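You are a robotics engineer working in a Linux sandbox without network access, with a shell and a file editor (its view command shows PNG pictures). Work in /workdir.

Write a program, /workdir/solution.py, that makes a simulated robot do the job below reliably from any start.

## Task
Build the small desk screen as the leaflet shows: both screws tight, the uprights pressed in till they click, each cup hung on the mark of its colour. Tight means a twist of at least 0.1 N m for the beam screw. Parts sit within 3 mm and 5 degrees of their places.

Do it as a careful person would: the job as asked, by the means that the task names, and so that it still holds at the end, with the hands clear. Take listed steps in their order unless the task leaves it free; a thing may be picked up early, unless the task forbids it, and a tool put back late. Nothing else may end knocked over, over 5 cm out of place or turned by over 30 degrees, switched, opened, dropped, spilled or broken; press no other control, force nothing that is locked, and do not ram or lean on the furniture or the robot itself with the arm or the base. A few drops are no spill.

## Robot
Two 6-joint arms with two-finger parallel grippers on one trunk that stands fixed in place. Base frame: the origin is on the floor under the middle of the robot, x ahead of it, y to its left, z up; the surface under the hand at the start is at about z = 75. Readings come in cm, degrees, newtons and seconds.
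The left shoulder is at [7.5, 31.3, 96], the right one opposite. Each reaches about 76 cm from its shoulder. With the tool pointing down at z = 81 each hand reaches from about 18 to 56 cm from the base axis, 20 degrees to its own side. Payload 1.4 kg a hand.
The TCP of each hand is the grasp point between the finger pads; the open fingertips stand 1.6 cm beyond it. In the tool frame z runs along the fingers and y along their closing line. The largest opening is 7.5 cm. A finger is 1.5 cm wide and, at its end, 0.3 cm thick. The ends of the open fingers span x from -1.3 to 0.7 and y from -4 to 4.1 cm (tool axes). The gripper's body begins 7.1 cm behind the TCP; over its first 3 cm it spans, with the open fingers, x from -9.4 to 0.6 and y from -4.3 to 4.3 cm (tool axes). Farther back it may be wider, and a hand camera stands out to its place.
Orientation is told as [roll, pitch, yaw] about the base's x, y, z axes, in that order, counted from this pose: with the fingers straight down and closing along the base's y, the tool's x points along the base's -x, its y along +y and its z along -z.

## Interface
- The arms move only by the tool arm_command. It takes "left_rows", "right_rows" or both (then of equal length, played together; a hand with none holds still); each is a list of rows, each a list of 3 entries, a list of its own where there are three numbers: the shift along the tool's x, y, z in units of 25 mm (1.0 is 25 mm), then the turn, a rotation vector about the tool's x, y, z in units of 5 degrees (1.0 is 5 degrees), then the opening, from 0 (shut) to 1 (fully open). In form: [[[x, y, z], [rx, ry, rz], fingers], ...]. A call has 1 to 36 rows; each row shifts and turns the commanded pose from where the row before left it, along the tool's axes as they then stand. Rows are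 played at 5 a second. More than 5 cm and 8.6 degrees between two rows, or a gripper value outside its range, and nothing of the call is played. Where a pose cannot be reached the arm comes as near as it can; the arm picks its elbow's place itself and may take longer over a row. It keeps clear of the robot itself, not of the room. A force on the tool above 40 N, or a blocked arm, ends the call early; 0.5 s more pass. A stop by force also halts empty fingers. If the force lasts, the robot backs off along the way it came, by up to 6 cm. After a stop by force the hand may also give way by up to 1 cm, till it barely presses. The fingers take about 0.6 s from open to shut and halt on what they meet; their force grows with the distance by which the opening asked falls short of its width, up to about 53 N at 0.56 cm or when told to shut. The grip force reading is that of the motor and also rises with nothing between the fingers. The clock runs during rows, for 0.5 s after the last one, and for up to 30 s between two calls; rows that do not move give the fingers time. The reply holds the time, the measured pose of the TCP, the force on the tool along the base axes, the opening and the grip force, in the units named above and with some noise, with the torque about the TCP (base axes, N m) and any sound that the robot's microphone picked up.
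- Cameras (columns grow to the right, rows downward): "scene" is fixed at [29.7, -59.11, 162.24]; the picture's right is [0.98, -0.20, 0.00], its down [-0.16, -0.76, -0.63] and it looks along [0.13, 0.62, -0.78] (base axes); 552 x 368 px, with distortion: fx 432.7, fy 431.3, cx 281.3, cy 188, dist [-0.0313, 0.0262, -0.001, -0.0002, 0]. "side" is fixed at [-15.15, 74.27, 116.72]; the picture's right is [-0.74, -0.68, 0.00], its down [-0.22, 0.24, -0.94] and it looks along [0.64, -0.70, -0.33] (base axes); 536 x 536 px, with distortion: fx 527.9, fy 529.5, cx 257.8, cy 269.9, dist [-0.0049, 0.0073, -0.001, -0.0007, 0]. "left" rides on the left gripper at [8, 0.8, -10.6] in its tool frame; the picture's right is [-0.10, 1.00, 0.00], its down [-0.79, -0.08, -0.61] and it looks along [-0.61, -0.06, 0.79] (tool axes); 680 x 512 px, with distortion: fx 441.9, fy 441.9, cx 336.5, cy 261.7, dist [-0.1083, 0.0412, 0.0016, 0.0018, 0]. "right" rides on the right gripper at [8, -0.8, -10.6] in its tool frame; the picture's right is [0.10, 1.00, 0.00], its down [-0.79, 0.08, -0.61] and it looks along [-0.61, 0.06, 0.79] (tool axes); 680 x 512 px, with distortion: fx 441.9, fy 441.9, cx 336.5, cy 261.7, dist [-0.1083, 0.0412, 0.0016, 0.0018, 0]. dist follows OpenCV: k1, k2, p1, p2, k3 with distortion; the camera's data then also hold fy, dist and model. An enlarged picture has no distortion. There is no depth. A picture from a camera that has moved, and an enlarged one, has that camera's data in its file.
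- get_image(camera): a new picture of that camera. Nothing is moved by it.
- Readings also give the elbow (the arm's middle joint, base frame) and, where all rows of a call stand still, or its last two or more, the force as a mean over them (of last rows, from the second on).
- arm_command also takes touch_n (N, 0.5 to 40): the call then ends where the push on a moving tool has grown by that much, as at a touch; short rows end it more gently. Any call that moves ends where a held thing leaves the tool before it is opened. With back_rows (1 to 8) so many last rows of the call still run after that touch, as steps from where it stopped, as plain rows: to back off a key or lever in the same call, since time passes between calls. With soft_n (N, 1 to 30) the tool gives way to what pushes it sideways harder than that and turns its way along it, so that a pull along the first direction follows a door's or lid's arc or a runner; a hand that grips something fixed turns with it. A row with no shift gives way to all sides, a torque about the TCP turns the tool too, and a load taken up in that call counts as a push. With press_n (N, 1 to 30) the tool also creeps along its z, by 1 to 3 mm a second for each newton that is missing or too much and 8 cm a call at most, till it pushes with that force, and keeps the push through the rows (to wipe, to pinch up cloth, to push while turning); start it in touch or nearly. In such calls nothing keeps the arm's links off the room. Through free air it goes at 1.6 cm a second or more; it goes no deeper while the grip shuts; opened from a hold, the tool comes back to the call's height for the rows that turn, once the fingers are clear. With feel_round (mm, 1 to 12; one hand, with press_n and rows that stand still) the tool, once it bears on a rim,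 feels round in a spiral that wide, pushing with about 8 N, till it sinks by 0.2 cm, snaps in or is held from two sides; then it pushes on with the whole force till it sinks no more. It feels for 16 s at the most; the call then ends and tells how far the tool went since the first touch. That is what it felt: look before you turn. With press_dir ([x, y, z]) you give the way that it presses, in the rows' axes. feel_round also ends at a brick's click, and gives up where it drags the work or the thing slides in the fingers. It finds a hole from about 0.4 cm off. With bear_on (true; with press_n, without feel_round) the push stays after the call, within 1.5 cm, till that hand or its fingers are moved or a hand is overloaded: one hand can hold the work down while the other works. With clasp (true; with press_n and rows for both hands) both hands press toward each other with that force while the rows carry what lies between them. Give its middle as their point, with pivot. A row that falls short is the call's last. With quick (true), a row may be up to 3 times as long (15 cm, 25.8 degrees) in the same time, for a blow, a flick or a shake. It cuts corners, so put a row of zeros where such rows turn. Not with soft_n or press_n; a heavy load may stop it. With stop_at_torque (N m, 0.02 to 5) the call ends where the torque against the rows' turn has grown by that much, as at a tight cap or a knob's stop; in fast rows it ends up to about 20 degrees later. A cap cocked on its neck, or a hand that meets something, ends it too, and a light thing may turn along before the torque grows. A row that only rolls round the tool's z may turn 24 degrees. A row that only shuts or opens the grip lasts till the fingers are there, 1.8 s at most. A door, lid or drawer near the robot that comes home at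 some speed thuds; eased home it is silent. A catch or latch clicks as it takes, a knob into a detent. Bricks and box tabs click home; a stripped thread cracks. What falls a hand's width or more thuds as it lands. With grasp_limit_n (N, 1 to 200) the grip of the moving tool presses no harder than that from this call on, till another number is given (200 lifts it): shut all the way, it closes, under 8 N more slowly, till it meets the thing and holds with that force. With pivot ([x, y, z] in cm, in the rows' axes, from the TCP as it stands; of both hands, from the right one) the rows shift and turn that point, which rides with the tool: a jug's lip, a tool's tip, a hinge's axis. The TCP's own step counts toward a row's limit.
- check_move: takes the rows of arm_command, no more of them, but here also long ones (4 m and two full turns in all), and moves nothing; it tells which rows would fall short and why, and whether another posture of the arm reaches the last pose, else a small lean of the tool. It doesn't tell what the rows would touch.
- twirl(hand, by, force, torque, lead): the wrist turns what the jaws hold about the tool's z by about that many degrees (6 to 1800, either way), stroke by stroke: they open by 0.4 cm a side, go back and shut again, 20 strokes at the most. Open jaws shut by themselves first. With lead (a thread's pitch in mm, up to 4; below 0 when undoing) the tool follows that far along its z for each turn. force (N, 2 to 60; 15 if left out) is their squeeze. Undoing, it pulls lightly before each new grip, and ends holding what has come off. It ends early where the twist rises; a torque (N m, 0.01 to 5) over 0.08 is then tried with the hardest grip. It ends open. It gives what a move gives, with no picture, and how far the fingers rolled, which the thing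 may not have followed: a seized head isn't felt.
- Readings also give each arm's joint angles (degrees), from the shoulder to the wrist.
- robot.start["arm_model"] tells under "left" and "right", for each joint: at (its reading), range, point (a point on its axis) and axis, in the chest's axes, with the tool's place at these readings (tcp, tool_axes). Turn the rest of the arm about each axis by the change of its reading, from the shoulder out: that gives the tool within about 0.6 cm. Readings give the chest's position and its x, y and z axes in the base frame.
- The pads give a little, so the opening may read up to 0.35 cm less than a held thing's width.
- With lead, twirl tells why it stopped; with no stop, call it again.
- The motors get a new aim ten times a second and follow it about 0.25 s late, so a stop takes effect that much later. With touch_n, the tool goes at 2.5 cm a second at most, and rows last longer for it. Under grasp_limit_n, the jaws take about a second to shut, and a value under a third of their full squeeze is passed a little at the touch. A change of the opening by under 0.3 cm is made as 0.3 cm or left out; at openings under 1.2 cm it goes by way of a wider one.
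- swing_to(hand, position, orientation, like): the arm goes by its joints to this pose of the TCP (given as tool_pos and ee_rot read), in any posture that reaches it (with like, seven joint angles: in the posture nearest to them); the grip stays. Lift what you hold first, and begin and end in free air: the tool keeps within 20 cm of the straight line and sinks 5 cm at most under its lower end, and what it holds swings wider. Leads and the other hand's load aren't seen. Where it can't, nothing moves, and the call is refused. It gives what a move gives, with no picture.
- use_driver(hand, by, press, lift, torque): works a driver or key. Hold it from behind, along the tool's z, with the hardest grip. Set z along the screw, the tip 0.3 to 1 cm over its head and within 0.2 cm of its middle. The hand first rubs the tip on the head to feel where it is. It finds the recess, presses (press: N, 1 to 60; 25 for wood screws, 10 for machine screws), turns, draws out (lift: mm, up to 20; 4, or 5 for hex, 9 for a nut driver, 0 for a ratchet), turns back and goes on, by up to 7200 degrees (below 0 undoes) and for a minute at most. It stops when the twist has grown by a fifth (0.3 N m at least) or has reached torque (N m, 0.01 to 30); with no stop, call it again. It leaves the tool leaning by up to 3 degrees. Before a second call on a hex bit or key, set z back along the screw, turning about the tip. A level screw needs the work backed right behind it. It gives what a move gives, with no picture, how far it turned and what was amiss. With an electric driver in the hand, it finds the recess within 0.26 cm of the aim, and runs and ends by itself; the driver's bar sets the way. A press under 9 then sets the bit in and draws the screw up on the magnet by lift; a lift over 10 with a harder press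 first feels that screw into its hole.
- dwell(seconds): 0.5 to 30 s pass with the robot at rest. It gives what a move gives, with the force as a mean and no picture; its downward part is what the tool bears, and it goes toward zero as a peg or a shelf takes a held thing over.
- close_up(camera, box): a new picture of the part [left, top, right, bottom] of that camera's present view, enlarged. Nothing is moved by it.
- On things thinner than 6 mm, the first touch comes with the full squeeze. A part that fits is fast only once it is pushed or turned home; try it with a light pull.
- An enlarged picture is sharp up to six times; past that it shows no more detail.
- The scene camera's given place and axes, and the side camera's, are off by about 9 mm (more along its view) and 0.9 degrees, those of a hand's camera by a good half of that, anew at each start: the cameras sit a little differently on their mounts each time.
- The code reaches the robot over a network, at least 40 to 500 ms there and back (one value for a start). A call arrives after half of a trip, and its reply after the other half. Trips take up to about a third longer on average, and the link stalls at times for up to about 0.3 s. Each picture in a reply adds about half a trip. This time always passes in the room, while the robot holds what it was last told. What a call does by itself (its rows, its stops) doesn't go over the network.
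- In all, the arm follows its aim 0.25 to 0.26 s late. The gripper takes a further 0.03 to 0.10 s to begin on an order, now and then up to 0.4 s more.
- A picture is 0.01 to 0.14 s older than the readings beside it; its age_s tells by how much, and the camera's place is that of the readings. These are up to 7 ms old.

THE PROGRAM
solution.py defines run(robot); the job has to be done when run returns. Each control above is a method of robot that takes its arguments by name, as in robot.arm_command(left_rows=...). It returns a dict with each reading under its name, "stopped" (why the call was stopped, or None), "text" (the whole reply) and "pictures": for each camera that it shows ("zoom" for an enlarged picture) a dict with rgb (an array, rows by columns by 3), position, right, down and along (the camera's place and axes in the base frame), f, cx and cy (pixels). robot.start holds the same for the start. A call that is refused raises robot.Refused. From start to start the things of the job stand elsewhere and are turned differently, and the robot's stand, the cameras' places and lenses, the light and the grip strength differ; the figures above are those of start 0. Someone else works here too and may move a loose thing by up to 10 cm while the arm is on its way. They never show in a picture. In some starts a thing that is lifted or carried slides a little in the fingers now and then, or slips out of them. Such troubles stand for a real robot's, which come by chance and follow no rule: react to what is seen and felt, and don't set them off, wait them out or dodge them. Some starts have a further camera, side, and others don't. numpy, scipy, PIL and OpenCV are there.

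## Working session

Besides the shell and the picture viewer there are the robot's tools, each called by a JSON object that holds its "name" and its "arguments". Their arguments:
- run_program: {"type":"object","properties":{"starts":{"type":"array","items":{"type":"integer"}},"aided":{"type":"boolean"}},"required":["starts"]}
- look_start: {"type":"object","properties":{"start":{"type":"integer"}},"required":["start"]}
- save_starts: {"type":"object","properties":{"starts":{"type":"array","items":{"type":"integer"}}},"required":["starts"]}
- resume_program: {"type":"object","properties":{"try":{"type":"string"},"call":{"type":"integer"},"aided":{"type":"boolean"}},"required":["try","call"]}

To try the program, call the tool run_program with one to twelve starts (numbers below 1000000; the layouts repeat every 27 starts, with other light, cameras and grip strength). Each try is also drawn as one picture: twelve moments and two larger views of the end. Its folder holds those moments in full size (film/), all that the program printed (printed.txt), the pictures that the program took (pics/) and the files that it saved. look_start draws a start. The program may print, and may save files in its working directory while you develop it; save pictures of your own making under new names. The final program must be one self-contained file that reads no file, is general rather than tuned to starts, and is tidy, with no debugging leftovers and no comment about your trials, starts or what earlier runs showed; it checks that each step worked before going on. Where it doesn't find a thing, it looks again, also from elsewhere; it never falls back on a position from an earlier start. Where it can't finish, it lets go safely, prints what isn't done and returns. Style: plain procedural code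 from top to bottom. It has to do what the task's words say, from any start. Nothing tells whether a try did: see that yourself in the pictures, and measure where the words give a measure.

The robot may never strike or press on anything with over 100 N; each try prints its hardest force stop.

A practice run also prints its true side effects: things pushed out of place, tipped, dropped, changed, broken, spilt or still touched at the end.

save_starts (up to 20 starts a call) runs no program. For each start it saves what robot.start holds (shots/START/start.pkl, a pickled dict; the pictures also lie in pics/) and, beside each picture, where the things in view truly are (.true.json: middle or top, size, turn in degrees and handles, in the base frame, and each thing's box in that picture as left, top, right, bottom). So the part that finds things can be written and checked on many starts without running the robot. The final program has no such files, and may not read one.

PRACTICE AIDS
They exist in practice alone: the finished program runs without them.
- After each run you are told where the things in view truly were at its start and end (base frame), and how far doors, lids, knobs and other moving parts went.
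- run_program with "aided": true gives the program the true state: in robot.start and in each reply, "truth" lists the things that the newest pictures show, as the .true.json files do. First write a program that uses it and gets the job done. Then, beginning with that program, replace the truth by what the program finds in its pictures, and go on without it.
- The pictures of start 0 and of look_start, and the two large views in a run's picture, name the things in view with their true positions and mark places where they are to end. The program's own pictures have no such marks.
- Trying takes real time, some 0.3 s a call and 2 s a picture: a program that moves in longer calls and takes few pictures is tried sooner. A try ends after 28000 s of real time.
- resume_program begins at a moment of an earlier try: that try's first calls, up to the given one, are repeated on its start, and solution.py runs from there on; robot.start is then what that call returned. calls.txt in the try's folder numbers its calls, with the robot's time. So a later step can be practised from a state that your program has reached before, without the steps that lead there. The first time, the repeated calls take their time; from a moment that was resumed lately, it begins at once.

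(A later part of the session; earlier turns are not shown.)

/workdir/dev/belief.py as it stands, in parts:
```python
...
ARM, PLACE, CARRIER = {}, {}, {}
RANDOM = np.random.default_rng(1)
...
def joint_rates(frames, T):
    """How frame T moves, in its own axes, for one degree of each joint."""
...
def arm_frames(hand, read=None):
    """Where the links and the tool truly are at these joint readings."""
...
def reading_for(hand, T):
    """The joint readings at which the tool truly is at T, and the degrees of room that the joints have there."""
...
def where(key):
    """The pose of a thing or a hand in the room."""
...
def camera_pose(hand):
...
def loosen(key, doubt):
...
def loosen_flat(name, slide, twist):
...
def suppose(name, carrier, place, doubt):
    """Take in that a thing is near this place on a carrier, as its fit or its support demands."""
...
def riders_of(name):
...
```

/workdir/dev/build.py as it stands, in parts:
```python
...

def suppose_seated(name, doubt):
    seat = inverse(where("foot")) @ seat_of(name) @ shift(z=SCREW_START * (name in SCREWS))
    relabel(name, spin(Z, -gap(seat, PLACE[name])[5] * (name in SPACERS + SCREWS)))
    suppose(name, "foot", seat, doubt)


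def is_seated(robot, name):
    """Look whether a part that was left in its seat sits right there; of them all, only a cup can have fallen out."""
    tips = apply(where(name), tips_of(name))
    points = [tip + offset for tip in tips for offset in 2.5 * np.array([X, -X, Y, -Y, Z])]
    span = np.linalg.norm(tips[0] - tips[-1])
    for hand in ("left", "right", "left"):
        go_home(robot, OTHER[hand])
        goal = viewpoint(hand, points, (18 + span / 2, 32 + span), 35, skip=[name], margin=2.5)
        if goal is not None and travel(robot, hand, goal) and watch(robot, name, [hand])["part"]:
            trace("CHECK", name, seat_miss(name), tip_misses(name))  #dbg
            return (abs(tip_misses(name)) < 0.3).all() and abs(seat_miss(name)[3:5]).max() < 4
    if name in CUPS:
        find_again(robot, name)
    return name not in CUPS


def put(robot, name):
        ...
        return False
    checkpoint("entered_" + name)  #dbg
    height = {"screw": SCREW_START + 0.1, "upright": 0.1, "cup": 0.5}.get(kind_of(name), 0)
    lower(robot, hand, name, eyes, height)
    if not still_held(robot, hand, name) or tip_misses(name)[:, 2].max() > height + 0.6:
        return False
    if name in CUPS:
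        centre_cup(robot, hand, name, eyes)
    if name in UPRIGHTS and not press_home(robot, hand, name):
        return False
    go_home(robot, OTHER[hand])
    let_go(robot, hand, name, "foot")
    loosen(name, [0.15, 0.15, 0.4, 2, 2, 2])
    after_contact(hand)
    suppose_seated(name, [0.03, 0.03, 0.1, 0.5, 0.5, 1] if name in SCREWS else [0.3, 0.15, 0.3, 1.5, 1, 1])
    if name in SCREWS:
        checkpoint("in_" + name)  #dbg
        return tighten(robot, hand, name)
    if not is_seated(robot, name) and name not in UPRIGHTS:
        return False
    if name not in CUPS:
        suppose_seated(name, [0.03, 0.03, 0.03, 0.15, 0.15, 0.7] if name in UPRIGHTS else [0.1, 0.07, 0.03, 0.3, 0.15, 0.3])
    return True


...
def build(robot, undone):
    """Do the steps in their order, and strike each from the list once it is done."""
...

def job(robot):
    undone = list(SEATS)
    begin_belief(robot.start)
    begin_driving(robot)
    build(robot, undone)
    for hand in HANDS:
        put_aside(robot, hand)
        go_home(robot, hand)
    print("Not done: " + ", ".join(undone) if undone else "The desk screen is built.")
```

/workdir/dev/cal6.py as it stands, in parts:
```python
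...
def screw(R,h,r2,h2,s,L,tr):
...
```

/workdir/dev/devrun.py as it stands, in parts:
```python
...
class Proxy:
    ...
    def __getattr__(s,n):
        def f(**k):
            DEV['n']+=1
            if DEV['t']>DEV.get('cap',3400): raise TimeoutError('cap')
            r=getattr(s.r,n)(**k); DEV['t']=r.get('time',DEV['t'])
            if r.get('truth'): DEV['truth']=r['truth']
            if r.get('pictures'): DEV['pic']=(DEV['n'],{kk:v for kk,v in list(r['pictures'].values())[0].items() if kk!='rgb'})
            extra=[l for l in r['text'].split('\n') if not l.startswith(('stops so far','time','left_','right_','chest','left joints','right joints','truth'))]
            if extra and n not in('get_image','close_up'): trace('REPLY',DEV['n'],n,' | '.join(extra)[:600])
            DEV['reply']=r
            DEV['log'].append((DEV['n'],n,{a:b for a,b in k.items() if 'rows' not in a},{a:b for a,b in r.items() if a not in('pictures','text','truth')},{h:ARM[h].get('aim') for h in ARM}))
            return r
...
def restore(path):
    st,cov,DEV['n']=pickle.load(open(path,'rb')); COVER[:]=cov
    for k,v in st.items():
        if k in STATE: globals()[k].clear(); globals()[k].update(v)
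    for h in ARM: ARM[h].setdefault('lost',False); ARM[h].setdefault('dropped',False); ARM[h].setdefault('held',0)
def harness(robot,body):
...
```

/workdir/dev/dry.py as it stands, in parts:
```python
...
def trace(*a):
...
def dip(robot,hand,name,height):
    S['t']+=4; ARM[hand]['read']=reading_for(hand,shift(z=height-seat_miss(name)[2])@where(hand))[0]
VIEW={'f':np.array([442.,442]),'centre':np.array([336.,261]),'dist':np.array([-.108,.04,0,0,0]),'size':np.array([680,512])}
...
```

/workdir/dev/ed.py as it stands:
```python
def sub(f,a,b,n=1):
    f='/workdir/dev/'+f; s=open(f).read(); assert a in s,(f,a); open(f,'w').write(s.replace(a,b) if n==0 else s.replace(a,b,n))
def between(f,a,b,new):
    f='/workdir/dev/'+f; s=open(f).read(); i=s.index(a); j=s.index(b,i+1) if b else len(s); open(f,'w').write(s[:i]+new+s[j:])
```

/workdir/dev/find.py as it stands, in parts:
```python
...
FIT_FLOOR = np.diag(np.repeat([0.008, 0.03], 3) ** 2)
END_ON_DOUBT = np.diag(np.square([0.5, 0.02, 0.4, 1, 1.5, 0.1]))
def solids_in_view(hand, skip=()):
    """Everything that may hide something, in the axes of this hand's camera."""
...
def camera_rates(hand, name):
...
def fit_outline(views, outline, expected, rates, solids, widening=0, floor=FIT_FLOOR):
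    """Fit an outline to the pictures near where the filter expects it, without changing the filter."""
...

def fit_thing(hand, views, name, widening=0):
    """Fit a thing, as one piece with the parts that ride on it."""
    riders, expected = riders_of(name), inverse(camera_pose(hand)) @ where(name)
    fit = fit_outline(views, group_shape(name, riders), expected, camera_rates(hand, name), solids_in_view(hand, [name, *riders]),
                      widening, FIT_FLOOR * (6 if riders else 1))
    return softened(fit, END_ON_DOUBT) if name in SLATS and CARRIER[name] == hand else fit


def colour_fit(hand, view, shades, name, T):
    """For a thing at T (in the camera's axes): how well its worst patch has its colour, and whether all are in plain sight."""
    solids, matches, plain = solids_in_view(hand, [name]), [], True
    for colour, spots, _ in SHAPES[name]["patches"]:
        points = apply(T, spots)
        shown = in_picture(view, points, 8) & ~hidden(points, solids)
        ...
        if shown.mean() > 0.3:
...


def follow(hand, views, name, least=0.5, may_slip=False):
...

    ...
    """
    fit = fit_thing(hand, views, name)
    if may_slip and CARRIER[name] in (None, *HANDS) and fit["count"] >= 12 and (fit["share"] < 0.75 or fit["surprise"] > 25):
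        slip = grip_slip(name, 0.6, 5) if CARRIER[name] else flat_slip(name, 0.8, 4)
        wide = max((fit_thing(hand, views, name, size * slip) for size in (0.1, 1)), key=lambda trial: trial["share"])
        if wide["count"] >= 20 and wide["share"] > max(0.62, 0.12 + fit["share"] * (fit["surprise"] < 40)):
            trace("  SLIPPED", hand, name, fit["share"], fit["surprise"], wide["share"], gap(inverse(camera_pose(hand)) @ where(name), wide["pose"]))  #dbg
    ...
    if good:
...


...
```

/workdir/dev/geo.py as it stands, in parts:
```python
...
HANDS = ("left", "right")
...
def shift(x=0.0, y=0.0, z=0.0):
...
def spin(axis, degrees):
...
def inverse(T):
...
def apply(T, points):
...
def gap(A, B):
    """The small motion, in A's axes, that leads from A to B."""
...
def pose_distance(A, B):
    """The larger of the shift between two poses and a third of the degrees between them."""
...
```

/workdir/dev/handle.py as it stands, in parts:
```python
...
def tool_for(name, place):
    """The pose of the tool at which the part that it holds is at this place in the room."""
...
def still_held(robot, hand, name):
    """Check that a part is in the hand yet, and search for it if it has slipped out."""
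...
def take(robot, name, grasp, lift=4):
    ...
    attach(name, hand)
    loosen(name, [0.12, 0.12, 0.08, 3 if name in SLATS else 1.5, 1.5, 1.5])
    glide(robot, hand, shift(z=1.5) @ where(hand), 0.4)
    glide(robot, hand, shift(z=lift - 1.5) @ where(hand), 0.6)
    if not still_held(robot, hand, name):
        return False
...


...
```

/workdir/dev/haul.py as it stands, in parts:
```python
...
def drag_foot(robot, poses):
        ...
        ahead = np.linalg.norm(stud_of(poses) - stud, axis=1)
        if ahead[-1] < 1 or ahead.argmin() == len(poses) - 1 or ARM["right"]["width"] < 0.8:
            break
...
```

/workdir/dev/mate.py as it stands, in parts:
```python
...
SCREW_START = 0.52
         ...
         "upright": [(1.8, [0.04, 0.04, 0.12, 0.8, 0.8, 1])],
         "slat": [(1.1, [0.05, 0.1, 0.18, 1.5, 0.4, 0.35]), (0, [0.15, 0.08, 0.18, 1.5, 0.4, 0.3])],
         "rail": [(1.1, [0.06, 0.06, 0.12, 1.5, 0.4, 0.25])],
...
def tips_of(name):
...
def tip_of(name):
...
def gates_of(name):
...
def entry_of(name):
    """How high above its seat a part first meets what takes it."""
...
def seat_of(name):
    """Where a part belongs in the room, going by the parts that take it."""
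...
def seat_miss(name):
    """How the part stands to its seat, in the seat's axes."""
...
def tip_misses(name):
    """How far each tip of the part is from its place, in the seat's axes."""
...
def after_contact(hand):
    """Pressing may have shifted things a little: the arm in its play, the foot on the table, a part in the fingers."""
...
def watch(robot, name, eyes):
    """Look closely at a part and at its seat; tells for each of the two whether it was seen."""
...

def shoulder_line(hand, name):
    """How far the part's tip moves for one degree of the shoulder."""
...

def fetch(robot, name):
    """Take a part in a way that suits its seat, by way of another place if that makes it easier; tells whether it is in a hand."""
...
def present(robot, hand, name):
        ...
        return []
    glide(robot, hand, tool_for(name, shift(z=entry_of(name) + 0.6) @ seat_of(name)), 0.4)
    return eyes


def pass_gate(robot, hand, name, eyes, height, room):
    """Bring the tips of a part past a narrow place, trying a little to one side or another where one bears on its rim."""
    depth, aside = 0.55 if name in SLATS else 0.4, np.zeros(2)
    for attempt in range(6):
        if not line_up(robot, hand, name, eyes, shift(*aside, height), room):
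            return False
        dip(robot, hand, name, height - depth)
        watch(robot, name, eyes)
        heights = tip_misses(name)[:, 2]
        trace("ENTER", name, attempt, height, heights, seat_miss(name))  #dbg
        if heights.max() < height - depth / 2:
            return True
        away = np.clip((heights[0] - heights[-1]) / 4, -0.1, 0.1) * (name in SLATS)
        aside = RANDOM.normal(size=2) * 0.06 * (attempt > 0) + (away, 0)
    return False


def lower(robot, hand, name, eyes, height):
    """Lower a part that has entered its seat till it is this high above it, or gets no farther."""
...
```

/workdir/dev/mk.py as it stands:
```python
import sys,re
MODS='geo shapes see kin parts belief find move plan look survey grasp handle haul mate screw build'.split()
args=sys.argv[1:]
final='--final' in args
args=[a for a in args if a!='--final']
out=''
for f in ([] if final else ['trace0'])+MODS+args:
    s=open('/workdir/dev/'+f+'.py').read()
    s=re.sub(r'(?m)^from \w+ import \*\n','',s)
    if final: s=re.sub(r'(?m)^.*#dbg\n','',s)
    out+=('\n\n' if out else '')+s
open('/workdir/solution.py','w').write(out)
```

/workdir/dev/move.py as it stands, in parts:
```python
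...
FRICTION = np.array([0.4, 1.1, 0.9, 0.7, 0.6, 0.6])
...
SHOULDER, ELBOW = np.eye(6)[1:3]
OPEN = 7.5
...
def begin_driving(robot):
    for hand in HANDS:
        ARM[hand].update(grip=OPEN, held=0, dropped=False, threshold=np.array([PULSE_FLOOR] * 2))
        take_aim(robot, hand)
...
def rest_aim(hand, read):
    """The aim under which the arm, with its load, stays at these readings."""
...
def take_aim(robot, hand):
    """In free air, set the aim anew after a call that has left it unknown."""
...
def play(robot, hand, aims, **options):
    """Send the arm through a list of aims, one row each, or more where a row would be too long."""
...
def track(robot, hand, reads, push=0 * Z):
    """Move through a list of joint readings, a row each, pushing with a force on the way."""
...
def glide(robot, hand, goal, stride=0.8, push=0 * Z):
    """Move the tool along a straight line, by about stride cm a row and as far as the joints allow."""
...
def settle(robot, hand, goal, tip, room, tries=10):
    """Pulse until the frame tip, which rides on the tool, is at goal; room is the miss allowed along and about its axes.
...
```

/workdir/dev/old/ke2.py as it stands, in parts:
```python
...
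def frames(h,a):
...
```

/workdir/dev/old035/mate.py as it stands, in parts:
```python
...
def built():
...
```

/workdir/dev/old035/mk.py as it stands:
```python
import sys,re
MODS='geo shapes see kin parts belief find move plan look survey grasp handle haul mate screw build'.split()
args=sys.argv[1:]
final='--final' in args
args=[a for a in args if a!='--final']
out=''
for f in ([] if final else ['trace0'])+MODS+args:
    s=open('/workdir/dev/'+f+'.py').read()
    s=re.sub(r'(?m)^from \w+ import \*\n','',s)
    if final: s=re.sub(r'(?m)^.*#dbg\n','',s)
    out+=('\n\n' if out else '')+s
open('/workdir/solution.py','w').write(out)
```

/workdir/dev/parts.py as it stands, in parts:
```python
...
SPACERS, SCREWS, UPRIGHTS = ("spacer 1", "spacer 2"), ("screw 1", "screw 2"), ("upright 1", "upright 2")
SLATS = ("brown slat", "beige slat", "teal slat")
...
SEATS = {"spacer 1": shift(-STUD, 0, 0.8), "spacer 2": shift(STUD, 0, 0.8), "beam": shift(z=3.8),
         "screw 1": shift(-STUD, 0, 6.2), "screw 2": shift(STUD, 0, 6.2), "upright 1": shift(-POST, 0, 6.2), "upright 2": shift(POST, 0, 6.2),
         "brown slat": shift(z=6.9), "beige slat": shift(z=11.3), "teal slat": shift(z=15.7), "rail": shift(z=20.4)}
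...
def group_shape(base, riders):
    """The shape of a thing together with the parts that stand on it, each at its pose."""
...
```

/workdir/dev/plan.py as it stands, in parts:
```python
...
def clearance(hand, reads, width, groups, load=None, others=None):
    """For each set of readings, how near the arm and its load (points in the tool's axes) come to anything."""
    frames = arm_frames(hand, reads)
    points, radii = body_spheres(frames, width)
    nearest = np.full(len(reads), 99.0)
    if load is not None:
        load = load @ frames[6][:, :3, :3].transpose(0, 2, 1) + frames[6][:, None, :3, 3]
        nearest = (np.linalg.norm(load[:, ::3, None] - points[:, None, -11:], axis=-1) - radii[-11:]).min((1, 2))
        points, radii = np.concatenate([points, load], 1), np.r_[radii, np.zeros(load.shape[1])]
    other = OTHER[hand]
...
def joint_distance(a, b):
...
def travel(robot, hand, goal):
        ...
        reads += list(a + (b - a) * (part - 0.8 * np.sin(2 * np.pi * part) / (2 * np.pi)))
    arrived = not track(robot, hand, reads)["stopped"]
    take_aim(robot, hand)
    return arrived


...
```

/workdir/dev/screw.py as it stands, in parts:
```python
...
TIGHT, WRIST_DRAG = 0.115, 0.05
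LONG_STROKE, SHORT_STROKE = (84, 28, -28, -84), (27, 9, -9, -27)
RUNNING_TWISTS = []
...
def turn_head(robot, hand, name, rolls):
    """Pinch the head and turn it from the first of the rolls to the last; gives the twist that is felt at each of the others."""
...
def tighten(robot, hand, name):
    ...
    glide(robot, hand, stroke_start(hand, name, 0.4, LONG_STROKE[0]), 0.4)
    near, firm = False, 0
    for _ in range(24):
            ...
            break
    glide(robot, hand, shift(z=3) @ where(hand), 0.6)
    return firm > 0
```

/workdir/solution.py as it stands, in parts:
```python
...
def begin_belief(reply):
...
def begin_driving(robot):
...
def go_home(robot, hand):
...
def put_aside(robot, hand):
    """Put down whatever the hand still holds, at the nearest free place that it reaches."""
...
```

```bash
cd /workdir/dev; mkdir -p old036; cp *.py old036/; cat > /tmp/e.py <<'E'
import ed
# ---- find.py
ed.between('find.py','def fit_thing(','def colour_fit(','''def is_end_on(hand, name):
    """A hand's camera sees the slat in that hand end on, and can't tell its height or its tilt."""
    return name in SLATS and CARRIER[name] == hand


def fit_thing(hand, views, name, widening=0):
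    """Fit a thing, as one piece with the parts that ride on it."""
    riders, expected = riders_of(name), inverse(camera_pose(hand)) @ where(name)
    floor = FIT_FLOOR * (6 if riders else 1) + END_ON_DOUBT * is_end_on(hand, name)
    return fit_outline(views, group_shape(name, riders), expected, camera_rates(hand, name), solids_in_view(hand, [name, *riders]), widening, floor)


''')
ed.sub('find.py','''    if may_slip and CARRIER[name] in (None, *HANDS) and fit["count"] >= 12 and (fit["share"] < 0.75 or fit["surprise"] > 25):''',
'''    may_slip = may_slip and CARRIER[name] in (None, *HANDS) and not is_end_on(hand, name)
    if may_slip and fit["count"] >= 12 and (fit["share"] < 0.75 or fit["surprise"] > 25):''')
ed.sub('find.py','max(0.62, 0.12 +','max(0.67, 0.12 +')
# ---- handle.py
ed.sub('handle.py','''    loosen(name, [0.12, 0.12, 0.08, 3 if name in SLATS else 1.5, 1.5, 1.5])
''','''    loosen(name, [0.12, 0.12, 0.08, 3 if name in SLATS else 1.5, 1.5, 1.5])
    if name in SLATS:
        suppose(name, hand, inverse(grasp["tool"]), [9, 0.1, 9, 0.7, 90, 0.5])
''')
# ---- plan.py
ed.sub('plan.py','''    nearest = np.full(len(reads), 99.0)
    if load is not None:
        load = load @ frames[6][:, :3, :3].transpose(0, 2, 1) + frames[6][:, None, :3, 3]
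        nearest = (np.linalg.norm(load[:, ::3, None] - points[:, None, -11:], axis=-1) - radii[-11:]).min((1, 2))
''','''    nearest = (np.linalg.norm(points[:, 30:50, None] - points[:, None, -4:], axis=-1) - radii[30:50, None] - radii[-4:]).min((1, 2)) - 1
    for refused in ARM[hand]["refused"]:
        nearest = np.minimum(nearest, joint_distance(reads, refused) / 2 - 2)
    if load is not None:
        load = load @ frames[6][:, :3, :3].transpose(0, 2, 1) + frames[6][:, None, :3, 3]
        nearest = np.minimum(nearest, (np.linalg.norm(load[:, ::3, None] - points[:, None, -11:], axis=-1) - radii[-11:]).min((1, 2)))
''')
ed.sub('plan.py','how near the arm and its load (points in the tool\'s axes) come to anything."""','how near the arm and its load (points in the tool\'s axes) come to anything, its own links included."""')
ed.sub('plan.py','''    arrived = not track(robot, hand, reads)["stopped"]
    take_aim(robot, hand)
    return arrived
''','''    stopped = track(robot, hand, reads)["stopped"]
    if stopped == "out of reach":
        ARM[hand]["refused"].append(reads[min(joint_distance(np.array(reads), ARM[hand]["read"]).argmin() + 2, len(reads) - 1)])
    take_aim(robot, hand)
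    return not stopped
''')
ed.sub('move.py','ARM[hand].update(grip=OPEN, held=0, dropped=False,','ARM[hand].update(grip=OPEN, held=0, dropped=False, refused=[],')
ed.sub('devrun.py',"ARM[h].setdefault('held',0)","ARM[h].setdefault('held',0); ARM[h].setdefault('refused',[])")
ed.sub('devrun.py',"DEV.get('cap',3400)","DEV.get('cap',4200)")
# ---- haul.py
ed.sub('haul.py','''ARM["right"]["width"] < 0.8:''','''ARM["right"]["width"] < 0.8 or ARM["right"]["lost"]:''')
# ---- mate.py
ed.sub('mate.py','''"slat": [(1.1, [0.05, 0.1, 0.18, 1.5, 0.4, 0.35]), (0, [0.15, 0.08, 0.18, 1.5, 0.4, 0.3])],''','''"slat": [(1.1, [0.05, 0.08, 0.25, 1.2, 0.7, 0.28]), (0, [0.12, 0.08, 0.25, 1.2, 0.7, 0.28])],''')
ed.between('mate.py','def shoulder_line(','def fetch(','''def shoulder_lines(hand, name):
    """How far each tip of the part moves for one degree of the shoulder."""
    return np.array([joint_rates(arm_frames(hand), shift(*tip))[:3] @ SHOULDER for tip in apply(where(name), tips_of(name))])


def waiting_place(hand, name, height, room, aside=(0, 0)):
    """Where a part waits above a narrow place, so that a turn of the shoulder alone takes its tips through.

    A long part waits tilted, as its far end will sink faster. A slat that is between the uprights isn't pulled back.
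    """
    lines, heights = shoulder_lines(hand, name), tip_misses(name)[:, 2]
    if name in SLATS and heights.min() < entry_of(name) - 0.25:
        heights = np.where(heights < height - 0.25, heights, np.maximum(heights, height + 0.4))
    else:
        level = height - 0.6 * (name in SLATS)
        heights = level + (height + 2 * room[2] - level) * lines[:, 2] / lines[:, 2].max()
    slope = np.degrees((heights[0] - heights[-1]) / max(np.ptp(tips_of(name)[:, 0]), 1))
    back = (heights.mean() - height) * lines.mean(0) / lines[:, 2].mean()
    return shift(*back) @ seat_of(name) @ shift(*aside, height) @ spin(Y, slope)


def line_up(robot, hand, name, eyes, height, room, aside):
    """Hold a part at its waiting place, by turns nudging it and looking; tells whether it is near."""
    tip = tip_of(name)
    for attempt in range(6):
        goal = waiting_place(hand, name, height, room, aside)
        miss = np.linalg.norm(gap(where(name) @ tip, goal @ tip) / room)
        if not still_held(robot, hand, name) or reading_for(hand, tool_for(name, goal))[1] < 0:
            return False
        if attempt == 5 or attempt and miss < 1.6:
            return miss < 4
        if pose_distance(where(name), goal) > 1.2:
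            glide(robot, hand, tool_for(name, shift(z=0.2) @ goal), 0.4)
        settle(robot, hand, goal @ tip, PLACE[name] @ tip, room, 14)
        watch(robot, name, eyes)


def dip(robot, hand, name, height):
    """Lower the part by the shoulder alone, till each tip is down to this height above its place or one is far below that."""
    for extra in (0.2, 0.6, 1.0, 1.5, 2.0):
        left = tip_misses(name)[:, 2] - height
        if left.max() < 0.05 or left.min() < (-3 if name in SLATS else -0.7):
            break
        rest, angle = rest_aim(hand, ARM[hand]["read"]), (left / -shoulder_lines(hand, name)[:, 2]).max()
        play(robot, hand, [rest + SHOULDER * (FRICTION + extra + angle / 2)] * 2 + [rest + SHOULDER * angle / 2])
        trace("   dip", extra, seat_miss(name), tip_misses(name)[:, 2])  #dbg
    after_contact(hand)


''')
ed.sub('mate.py','''    glide(robot, hand, tool_for(name, shift(z=entry_of(name) + 0.6) @ seat_of(name)), 0.4)
''','''    glide(robot, hand, tool_for(name, shift(z=0.35) @ waiting_place(hand, name, *gates_of(name)[0])), 0.4)
''')
ed.between('mate.py','def pass_gate(','def lower(','''def pass_gate(robot, hand, name, eyes, height, room):
    """Bring the tips of a part past a narrow place, trying a little to one side or another where one bears on its rim."""
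    depth = 0.5 if name in SLATS else 0.4
    for attempt in range(6):
        misses = tip_misses(name)
        if misses[:, 2].max() < height - depth / 2:
            break
        in_line = attempt == 0 and height < entry_of(name) and abs(misses[:, 1]).max() < 0.1
        if not in_line and not line_up(robot, hand, name, eyes, height, room, RANDOM.normal(size=2) * 0.06 * (attempt > 1)):
            break
        dip(robot, hand, name, height - depth)
        watch(robot, name, eyes)
        trace("ENTER", name, attempt, height, tip_misses(name), seat_miss(name))  #dbg
    return CARRIER.get(name) == hand and tip_misses(name)[:, 2].max() < height - depth / 2


''')
# ---- build.py
ed.sub('build.py','''def suppose_seated(''','''def centre_screw(robot, hand, name, eyes):
    """Shift a screw that stands in the beam's hole to the axis of its stud; the beam comes along."""
    for _ in range(3):
        goal = where("foot") @ SEATS[name] @ shift(z=SCREW_START + 0.1)
        trace("CENTRE", gap(goal, where(name)), gap(where("foot") @ SEATS["beam"], where("beam")))  #dbg
        if np.linalg.norm(gap(goal, where(name))[:2]) < 0.08:
            break
        settle(robot, hand, goal, PLACE[name], [0.04, 0.04, 0.12, 2, 2, 90])
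        loosen_flat("beam", 0.06, 0.3)
        watch(robot, name, eyes)


def suppose_seated(''')
ed.sub('build.py','''    if name in UPRIGHTS and not press_home''','''    if name in SCREWS:
        centre_screw(robot, hand, name, eyes)
    if name in UPRIGHTS and not press_home''')
ed.sub('build.py','''            return (abs(tip_misses(name)) < 0.3).all() and abs(seat_miss(name)[3:5]).max() < 4
''','''            room = np.array([1.5, 0.8, 0.6]) if name in SLATS else 0.35
            return (np.maximum(tip_misses(name), -tip_misses(name) * [1, 1, 0]) < room).all() and abs(seat_miss(name)[3:5]).max() < 5
''')
# ---- screw.py
ed.between('screw.py','    near, firm = False, 0','    glide(robot, hand, shift(z=3)','''    near, firm, empty = False, 0, 0
    for _ in range(26):
        twists = turn_head(robot, hand, name, SHORT_STROKE if near else LONG_STROKE)
        empty = (empty + 1) * (ARM[hand]["width"] is None)
''')
E
python3 /tmp/e.py; grep -n "empty" screw.py
```

```text
Traceback (most recent call last):
  File "/tmp/e.py", line 1, in <module>
    import ed
ModuleNotFoundError: No module named 'ed'
```

```bash
cd /workdir/dev; python3 - <<'E'
s=open('/tmp/e.py').read()
s=s[:s.index('# ---- screw.py')]+'''ed.between('screw.py','    near, firm = False, 0','    glide(robot, hand, shift(z=3)',\'\'\'    near, firm, empty = False, 0, 0
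    for _ in range(26):
        twists = turn_head(robot, hand, name, SHORT_STROKE if near else LONG_STROKE)
        empty = 0 if len(twists) else empty + 1
        if seat_miss(name)[2] > 0.2:
            RUNNING_TWISTS.extend(twists)
        elif len(twists) > 1:
            excess = twists.max() - np.median(RUNNING_TWISTS + [WRIST_DRAG])
            firm, near = firm + (excess > TIGHT), excess > 0.6 * TIGHT
        if firm == 3 or empty == 3:
            break
\'\'\')
ed.sub('screw.py','TIGHT, WRIST_DRAG = 0.115, 0.05','TIGHT, WRIST_DRAG = 0.13, 0.05')
'''
open('/tmp/e.py','w').write(s)
E
PYTHONPATH=/workdir/dev python3 /tmp/e.py; sed -n '/def tighten/,$p' screw.py; grep -h "^STROKE" ../runs/036_start*/trace.txt | python3 -c "
import sys,re,numpy as np
run=[];last=[]
for l in sys.stdin:
    h=float(l.split()[2]); m=re.search(r'w \S+ \[(.*?)\]',l); t=[float(x) for x in m.group(1).split()]
    if len(t)>1: (run if h>0.12 else last).append(max(t))
print(len(run),np.percentile(run,[50,90,99,100])); print(np.histogram(last,np.arange(0,0.5,0.03)))
"
```

```text
def tighten(robot, hand, name):
    """Turn a screw down till its head is on the beam and, in three strokes, resists with more than the twist asked for."""
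    ARM[hand]["grip"] = 2.6
    if not travel_to(robot, hand, stroke_start(hand, name, 2.5, LONG_STROKE[0])):
        return False
    head_height(robot, hand, name)
    glide(robot, hand, stroke_start(hand, name, 0.4, LONG_STROKE[0]), 0.4)
    near, firm, empty = False, 0, 0
    for _ in range(26):
        twists = turn_head(robot, hand, name, SHORT_STROKE if near else LONG_STROKE)
        empty = 0 if len(twists) else empty + 1
        if seat_miss(name)[2] > 0.2:
            RUNNING_TWISTS.extend(twists)
        elif len(twists) > 1:
            excess = twists.max() - np.median(RUNNING_TWISTS + [WRIST_DRAG])
            firm, near = firm + (excess > TIGHT), excess > 0.6 * TIGHT
        if firm == 3 or empty == 3:
            break
    glide(robot, hand, shift(z=3) @ where(hand), 0.6)
    return firm > 0
168 [0.08 0.1  0.26 0.28]
(array([ 0,  8, 35, 11,  4,  6, 13, 18, 19, 19, 18, 12,  2,  0,  0,  0]), array([0.  , 0.03, 0.06, 0.09, 0.12, 0.15, 0.18, 0.21, 0.24, 0.27, 0.3 ,
       0.33, 0.36, 0.39, 0.42, 0.45, 0.48]))
```

```bash
cd /workdir/dev; python3 - <<'E'
import ed
ed.sub('dry.py',"reading_for(hand,shift(z=height-seat_miss(name)[2])@where(hand))[0]","reading_for(hand,tool_for(name,shift(z=height)@seat_of(name)))[0]")
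ed.between('build.py','def job(robot):',None,'''def job(robot):
    undone = list(SEATS)
    begin_belief(robot.start)
    begin_driving(robot)
    try:
        build(robot, undone)
    except Exception as trouble:
        trace(__import__("traceback").format_exc())  #dbg
        print("Stopped by", repr(trouble))
    for hand in HANDS:
        put_aside(robot, hand)
        go_home(robot, hand)
    print("Not done: " + ", ".join(undone) if undone else "The desk screen is built.")
''')
ed.sub('mk.py',"open('/workdir/solution.py','w')","if final: out=out.replace('def job(robot):','def run(robot):')\nopen('/workdir/solution.py','w')")
E
(timeout 500 python3 dry.py 5 13 14 > /tmp/d1.txt 2>&1 &  timeout 500 python3 dry.py 7 15 16 > /tmp/d2.txt 2>&1; wait); cat /tmp/d1.txt /tmp/d2.txt | cut -c1-600; grep -h "ENTER.*slat" /tmp/dry5.txt
```

```text
5 ok [] t1978 pics417 cpu73 site [39.8  3.2] -139 | so rail[ 37 -36]e6.7 so beam[42 54]e6.7 so pen[23 17]e6.5 so uprig[43 61]e-53.8 so brown[41 -7]e5.2 so beige[ 39 -12]e6.3 so teal [44 -5]e6.3
13 ok [] t1958 pics417 cpu73 site [40.   3.4] -133 | so rail[ 42 -43]e6.3 so beam[ 39 -34]e7.2 so pen[ 38 -22]e6.0 so space[51 56]e3.8 so brown[53 -1]e3.7 so beige[51  3]e6.3 so teal [50  3]e6.3 pen:m.8
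14 ok [] t1967 pics417 cpu82 site [39.9  1.4] -135 | so rail[ 39 -40]e6.7 so beam[42 54]e6.0 so pen[ 42 -20]e6.0 so space[51 -6]e3.8 so uprig[46 54]e-54.3 so brown[56  1]e3.0 [brt r1] so beige[36 10]e6.3 so teal [35  9]e6.3
7 ok [] t1965 pics417 cpu94 site [37.8  1.2] -132 | so rail[ 38 -37]e6.7 so beam[45 54]e2.7 so pen[ 38 -25]e6.0 so space[57 17]e3.8 so space[57 19]e3.8 so brown[47  0]e6.5 so beige[30 22]e5.9 so teal [30 23]e6.0
15 ok [] t1971 pics417 cpu84 site [39.4  3.3] -142 | so rail[ 38 -39]e6.7 so beam[ 37 -31]e6.7 so pen[ 42 -22]e6.0 so space[55 46]e3.8 so uprig[ 27 -24]e-67.5 so brown[ 36 -12]e5.2 so beige[42 -7]e6.3 so teal [ 37 -11]e6.3
16 ok [] t1973 pics417 cpu101 site [39.   1.7] -146 | so rail[ 39 -46]e6.7 so beam[46 50]e-5.7 [bem l-6] so pen[ 37 -26]e6.0 so uprig[61 54]e-53.3 upright 2:m.8 so brown[ 38 -12]e5.3 so beige[41 -9]e6.3 so teal [ 41 -10]e6.3
ENTER brown slat 0 14.60 [-0.00 0.00 14.10 -0.00 0.00 14.10] [-0.00 0.00 14.10 0.00 -0.00 -0.00]
ENTER brown slat 0 13.50 [-0.00 0.00 13.00 -0.00 0.00 13.00] [-0.00 0.00 13.00 0.00 -0.00 -0.00]
ENTER beige slat 0 10.20 [-0.00 0.00 9.70 -0.00 0.00 9.70] [-0.00 0.00 9.70 0.00 -0.00 -0.00]
ENTER beige slat 0 9.10 [-0.00 0.00 8.60 -0.00 0.00 8.60] [-0.00 0.00 8.60 0.00 -0.00 -0.00]
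ENTER teal slat 0 5.80 [-0.00 0.00 5.30 -0.00 0.00 5.30] [-0.00 0.00 5.30 0.00 -0.00 -0.00]
ENTER teal slat 0 4.70 [-0.00 0.00 4.20 -0.00 0.00 4.20] [-0.00 0.00 4.20 0.00 -0.00 -0.00]
```

```bash
cd /workdir/dev; python3 mk.py devrun x1; python3 -c "import ast;ast.parse(open('/workdir/solution.py').read())"
```

```text
(no output)
```

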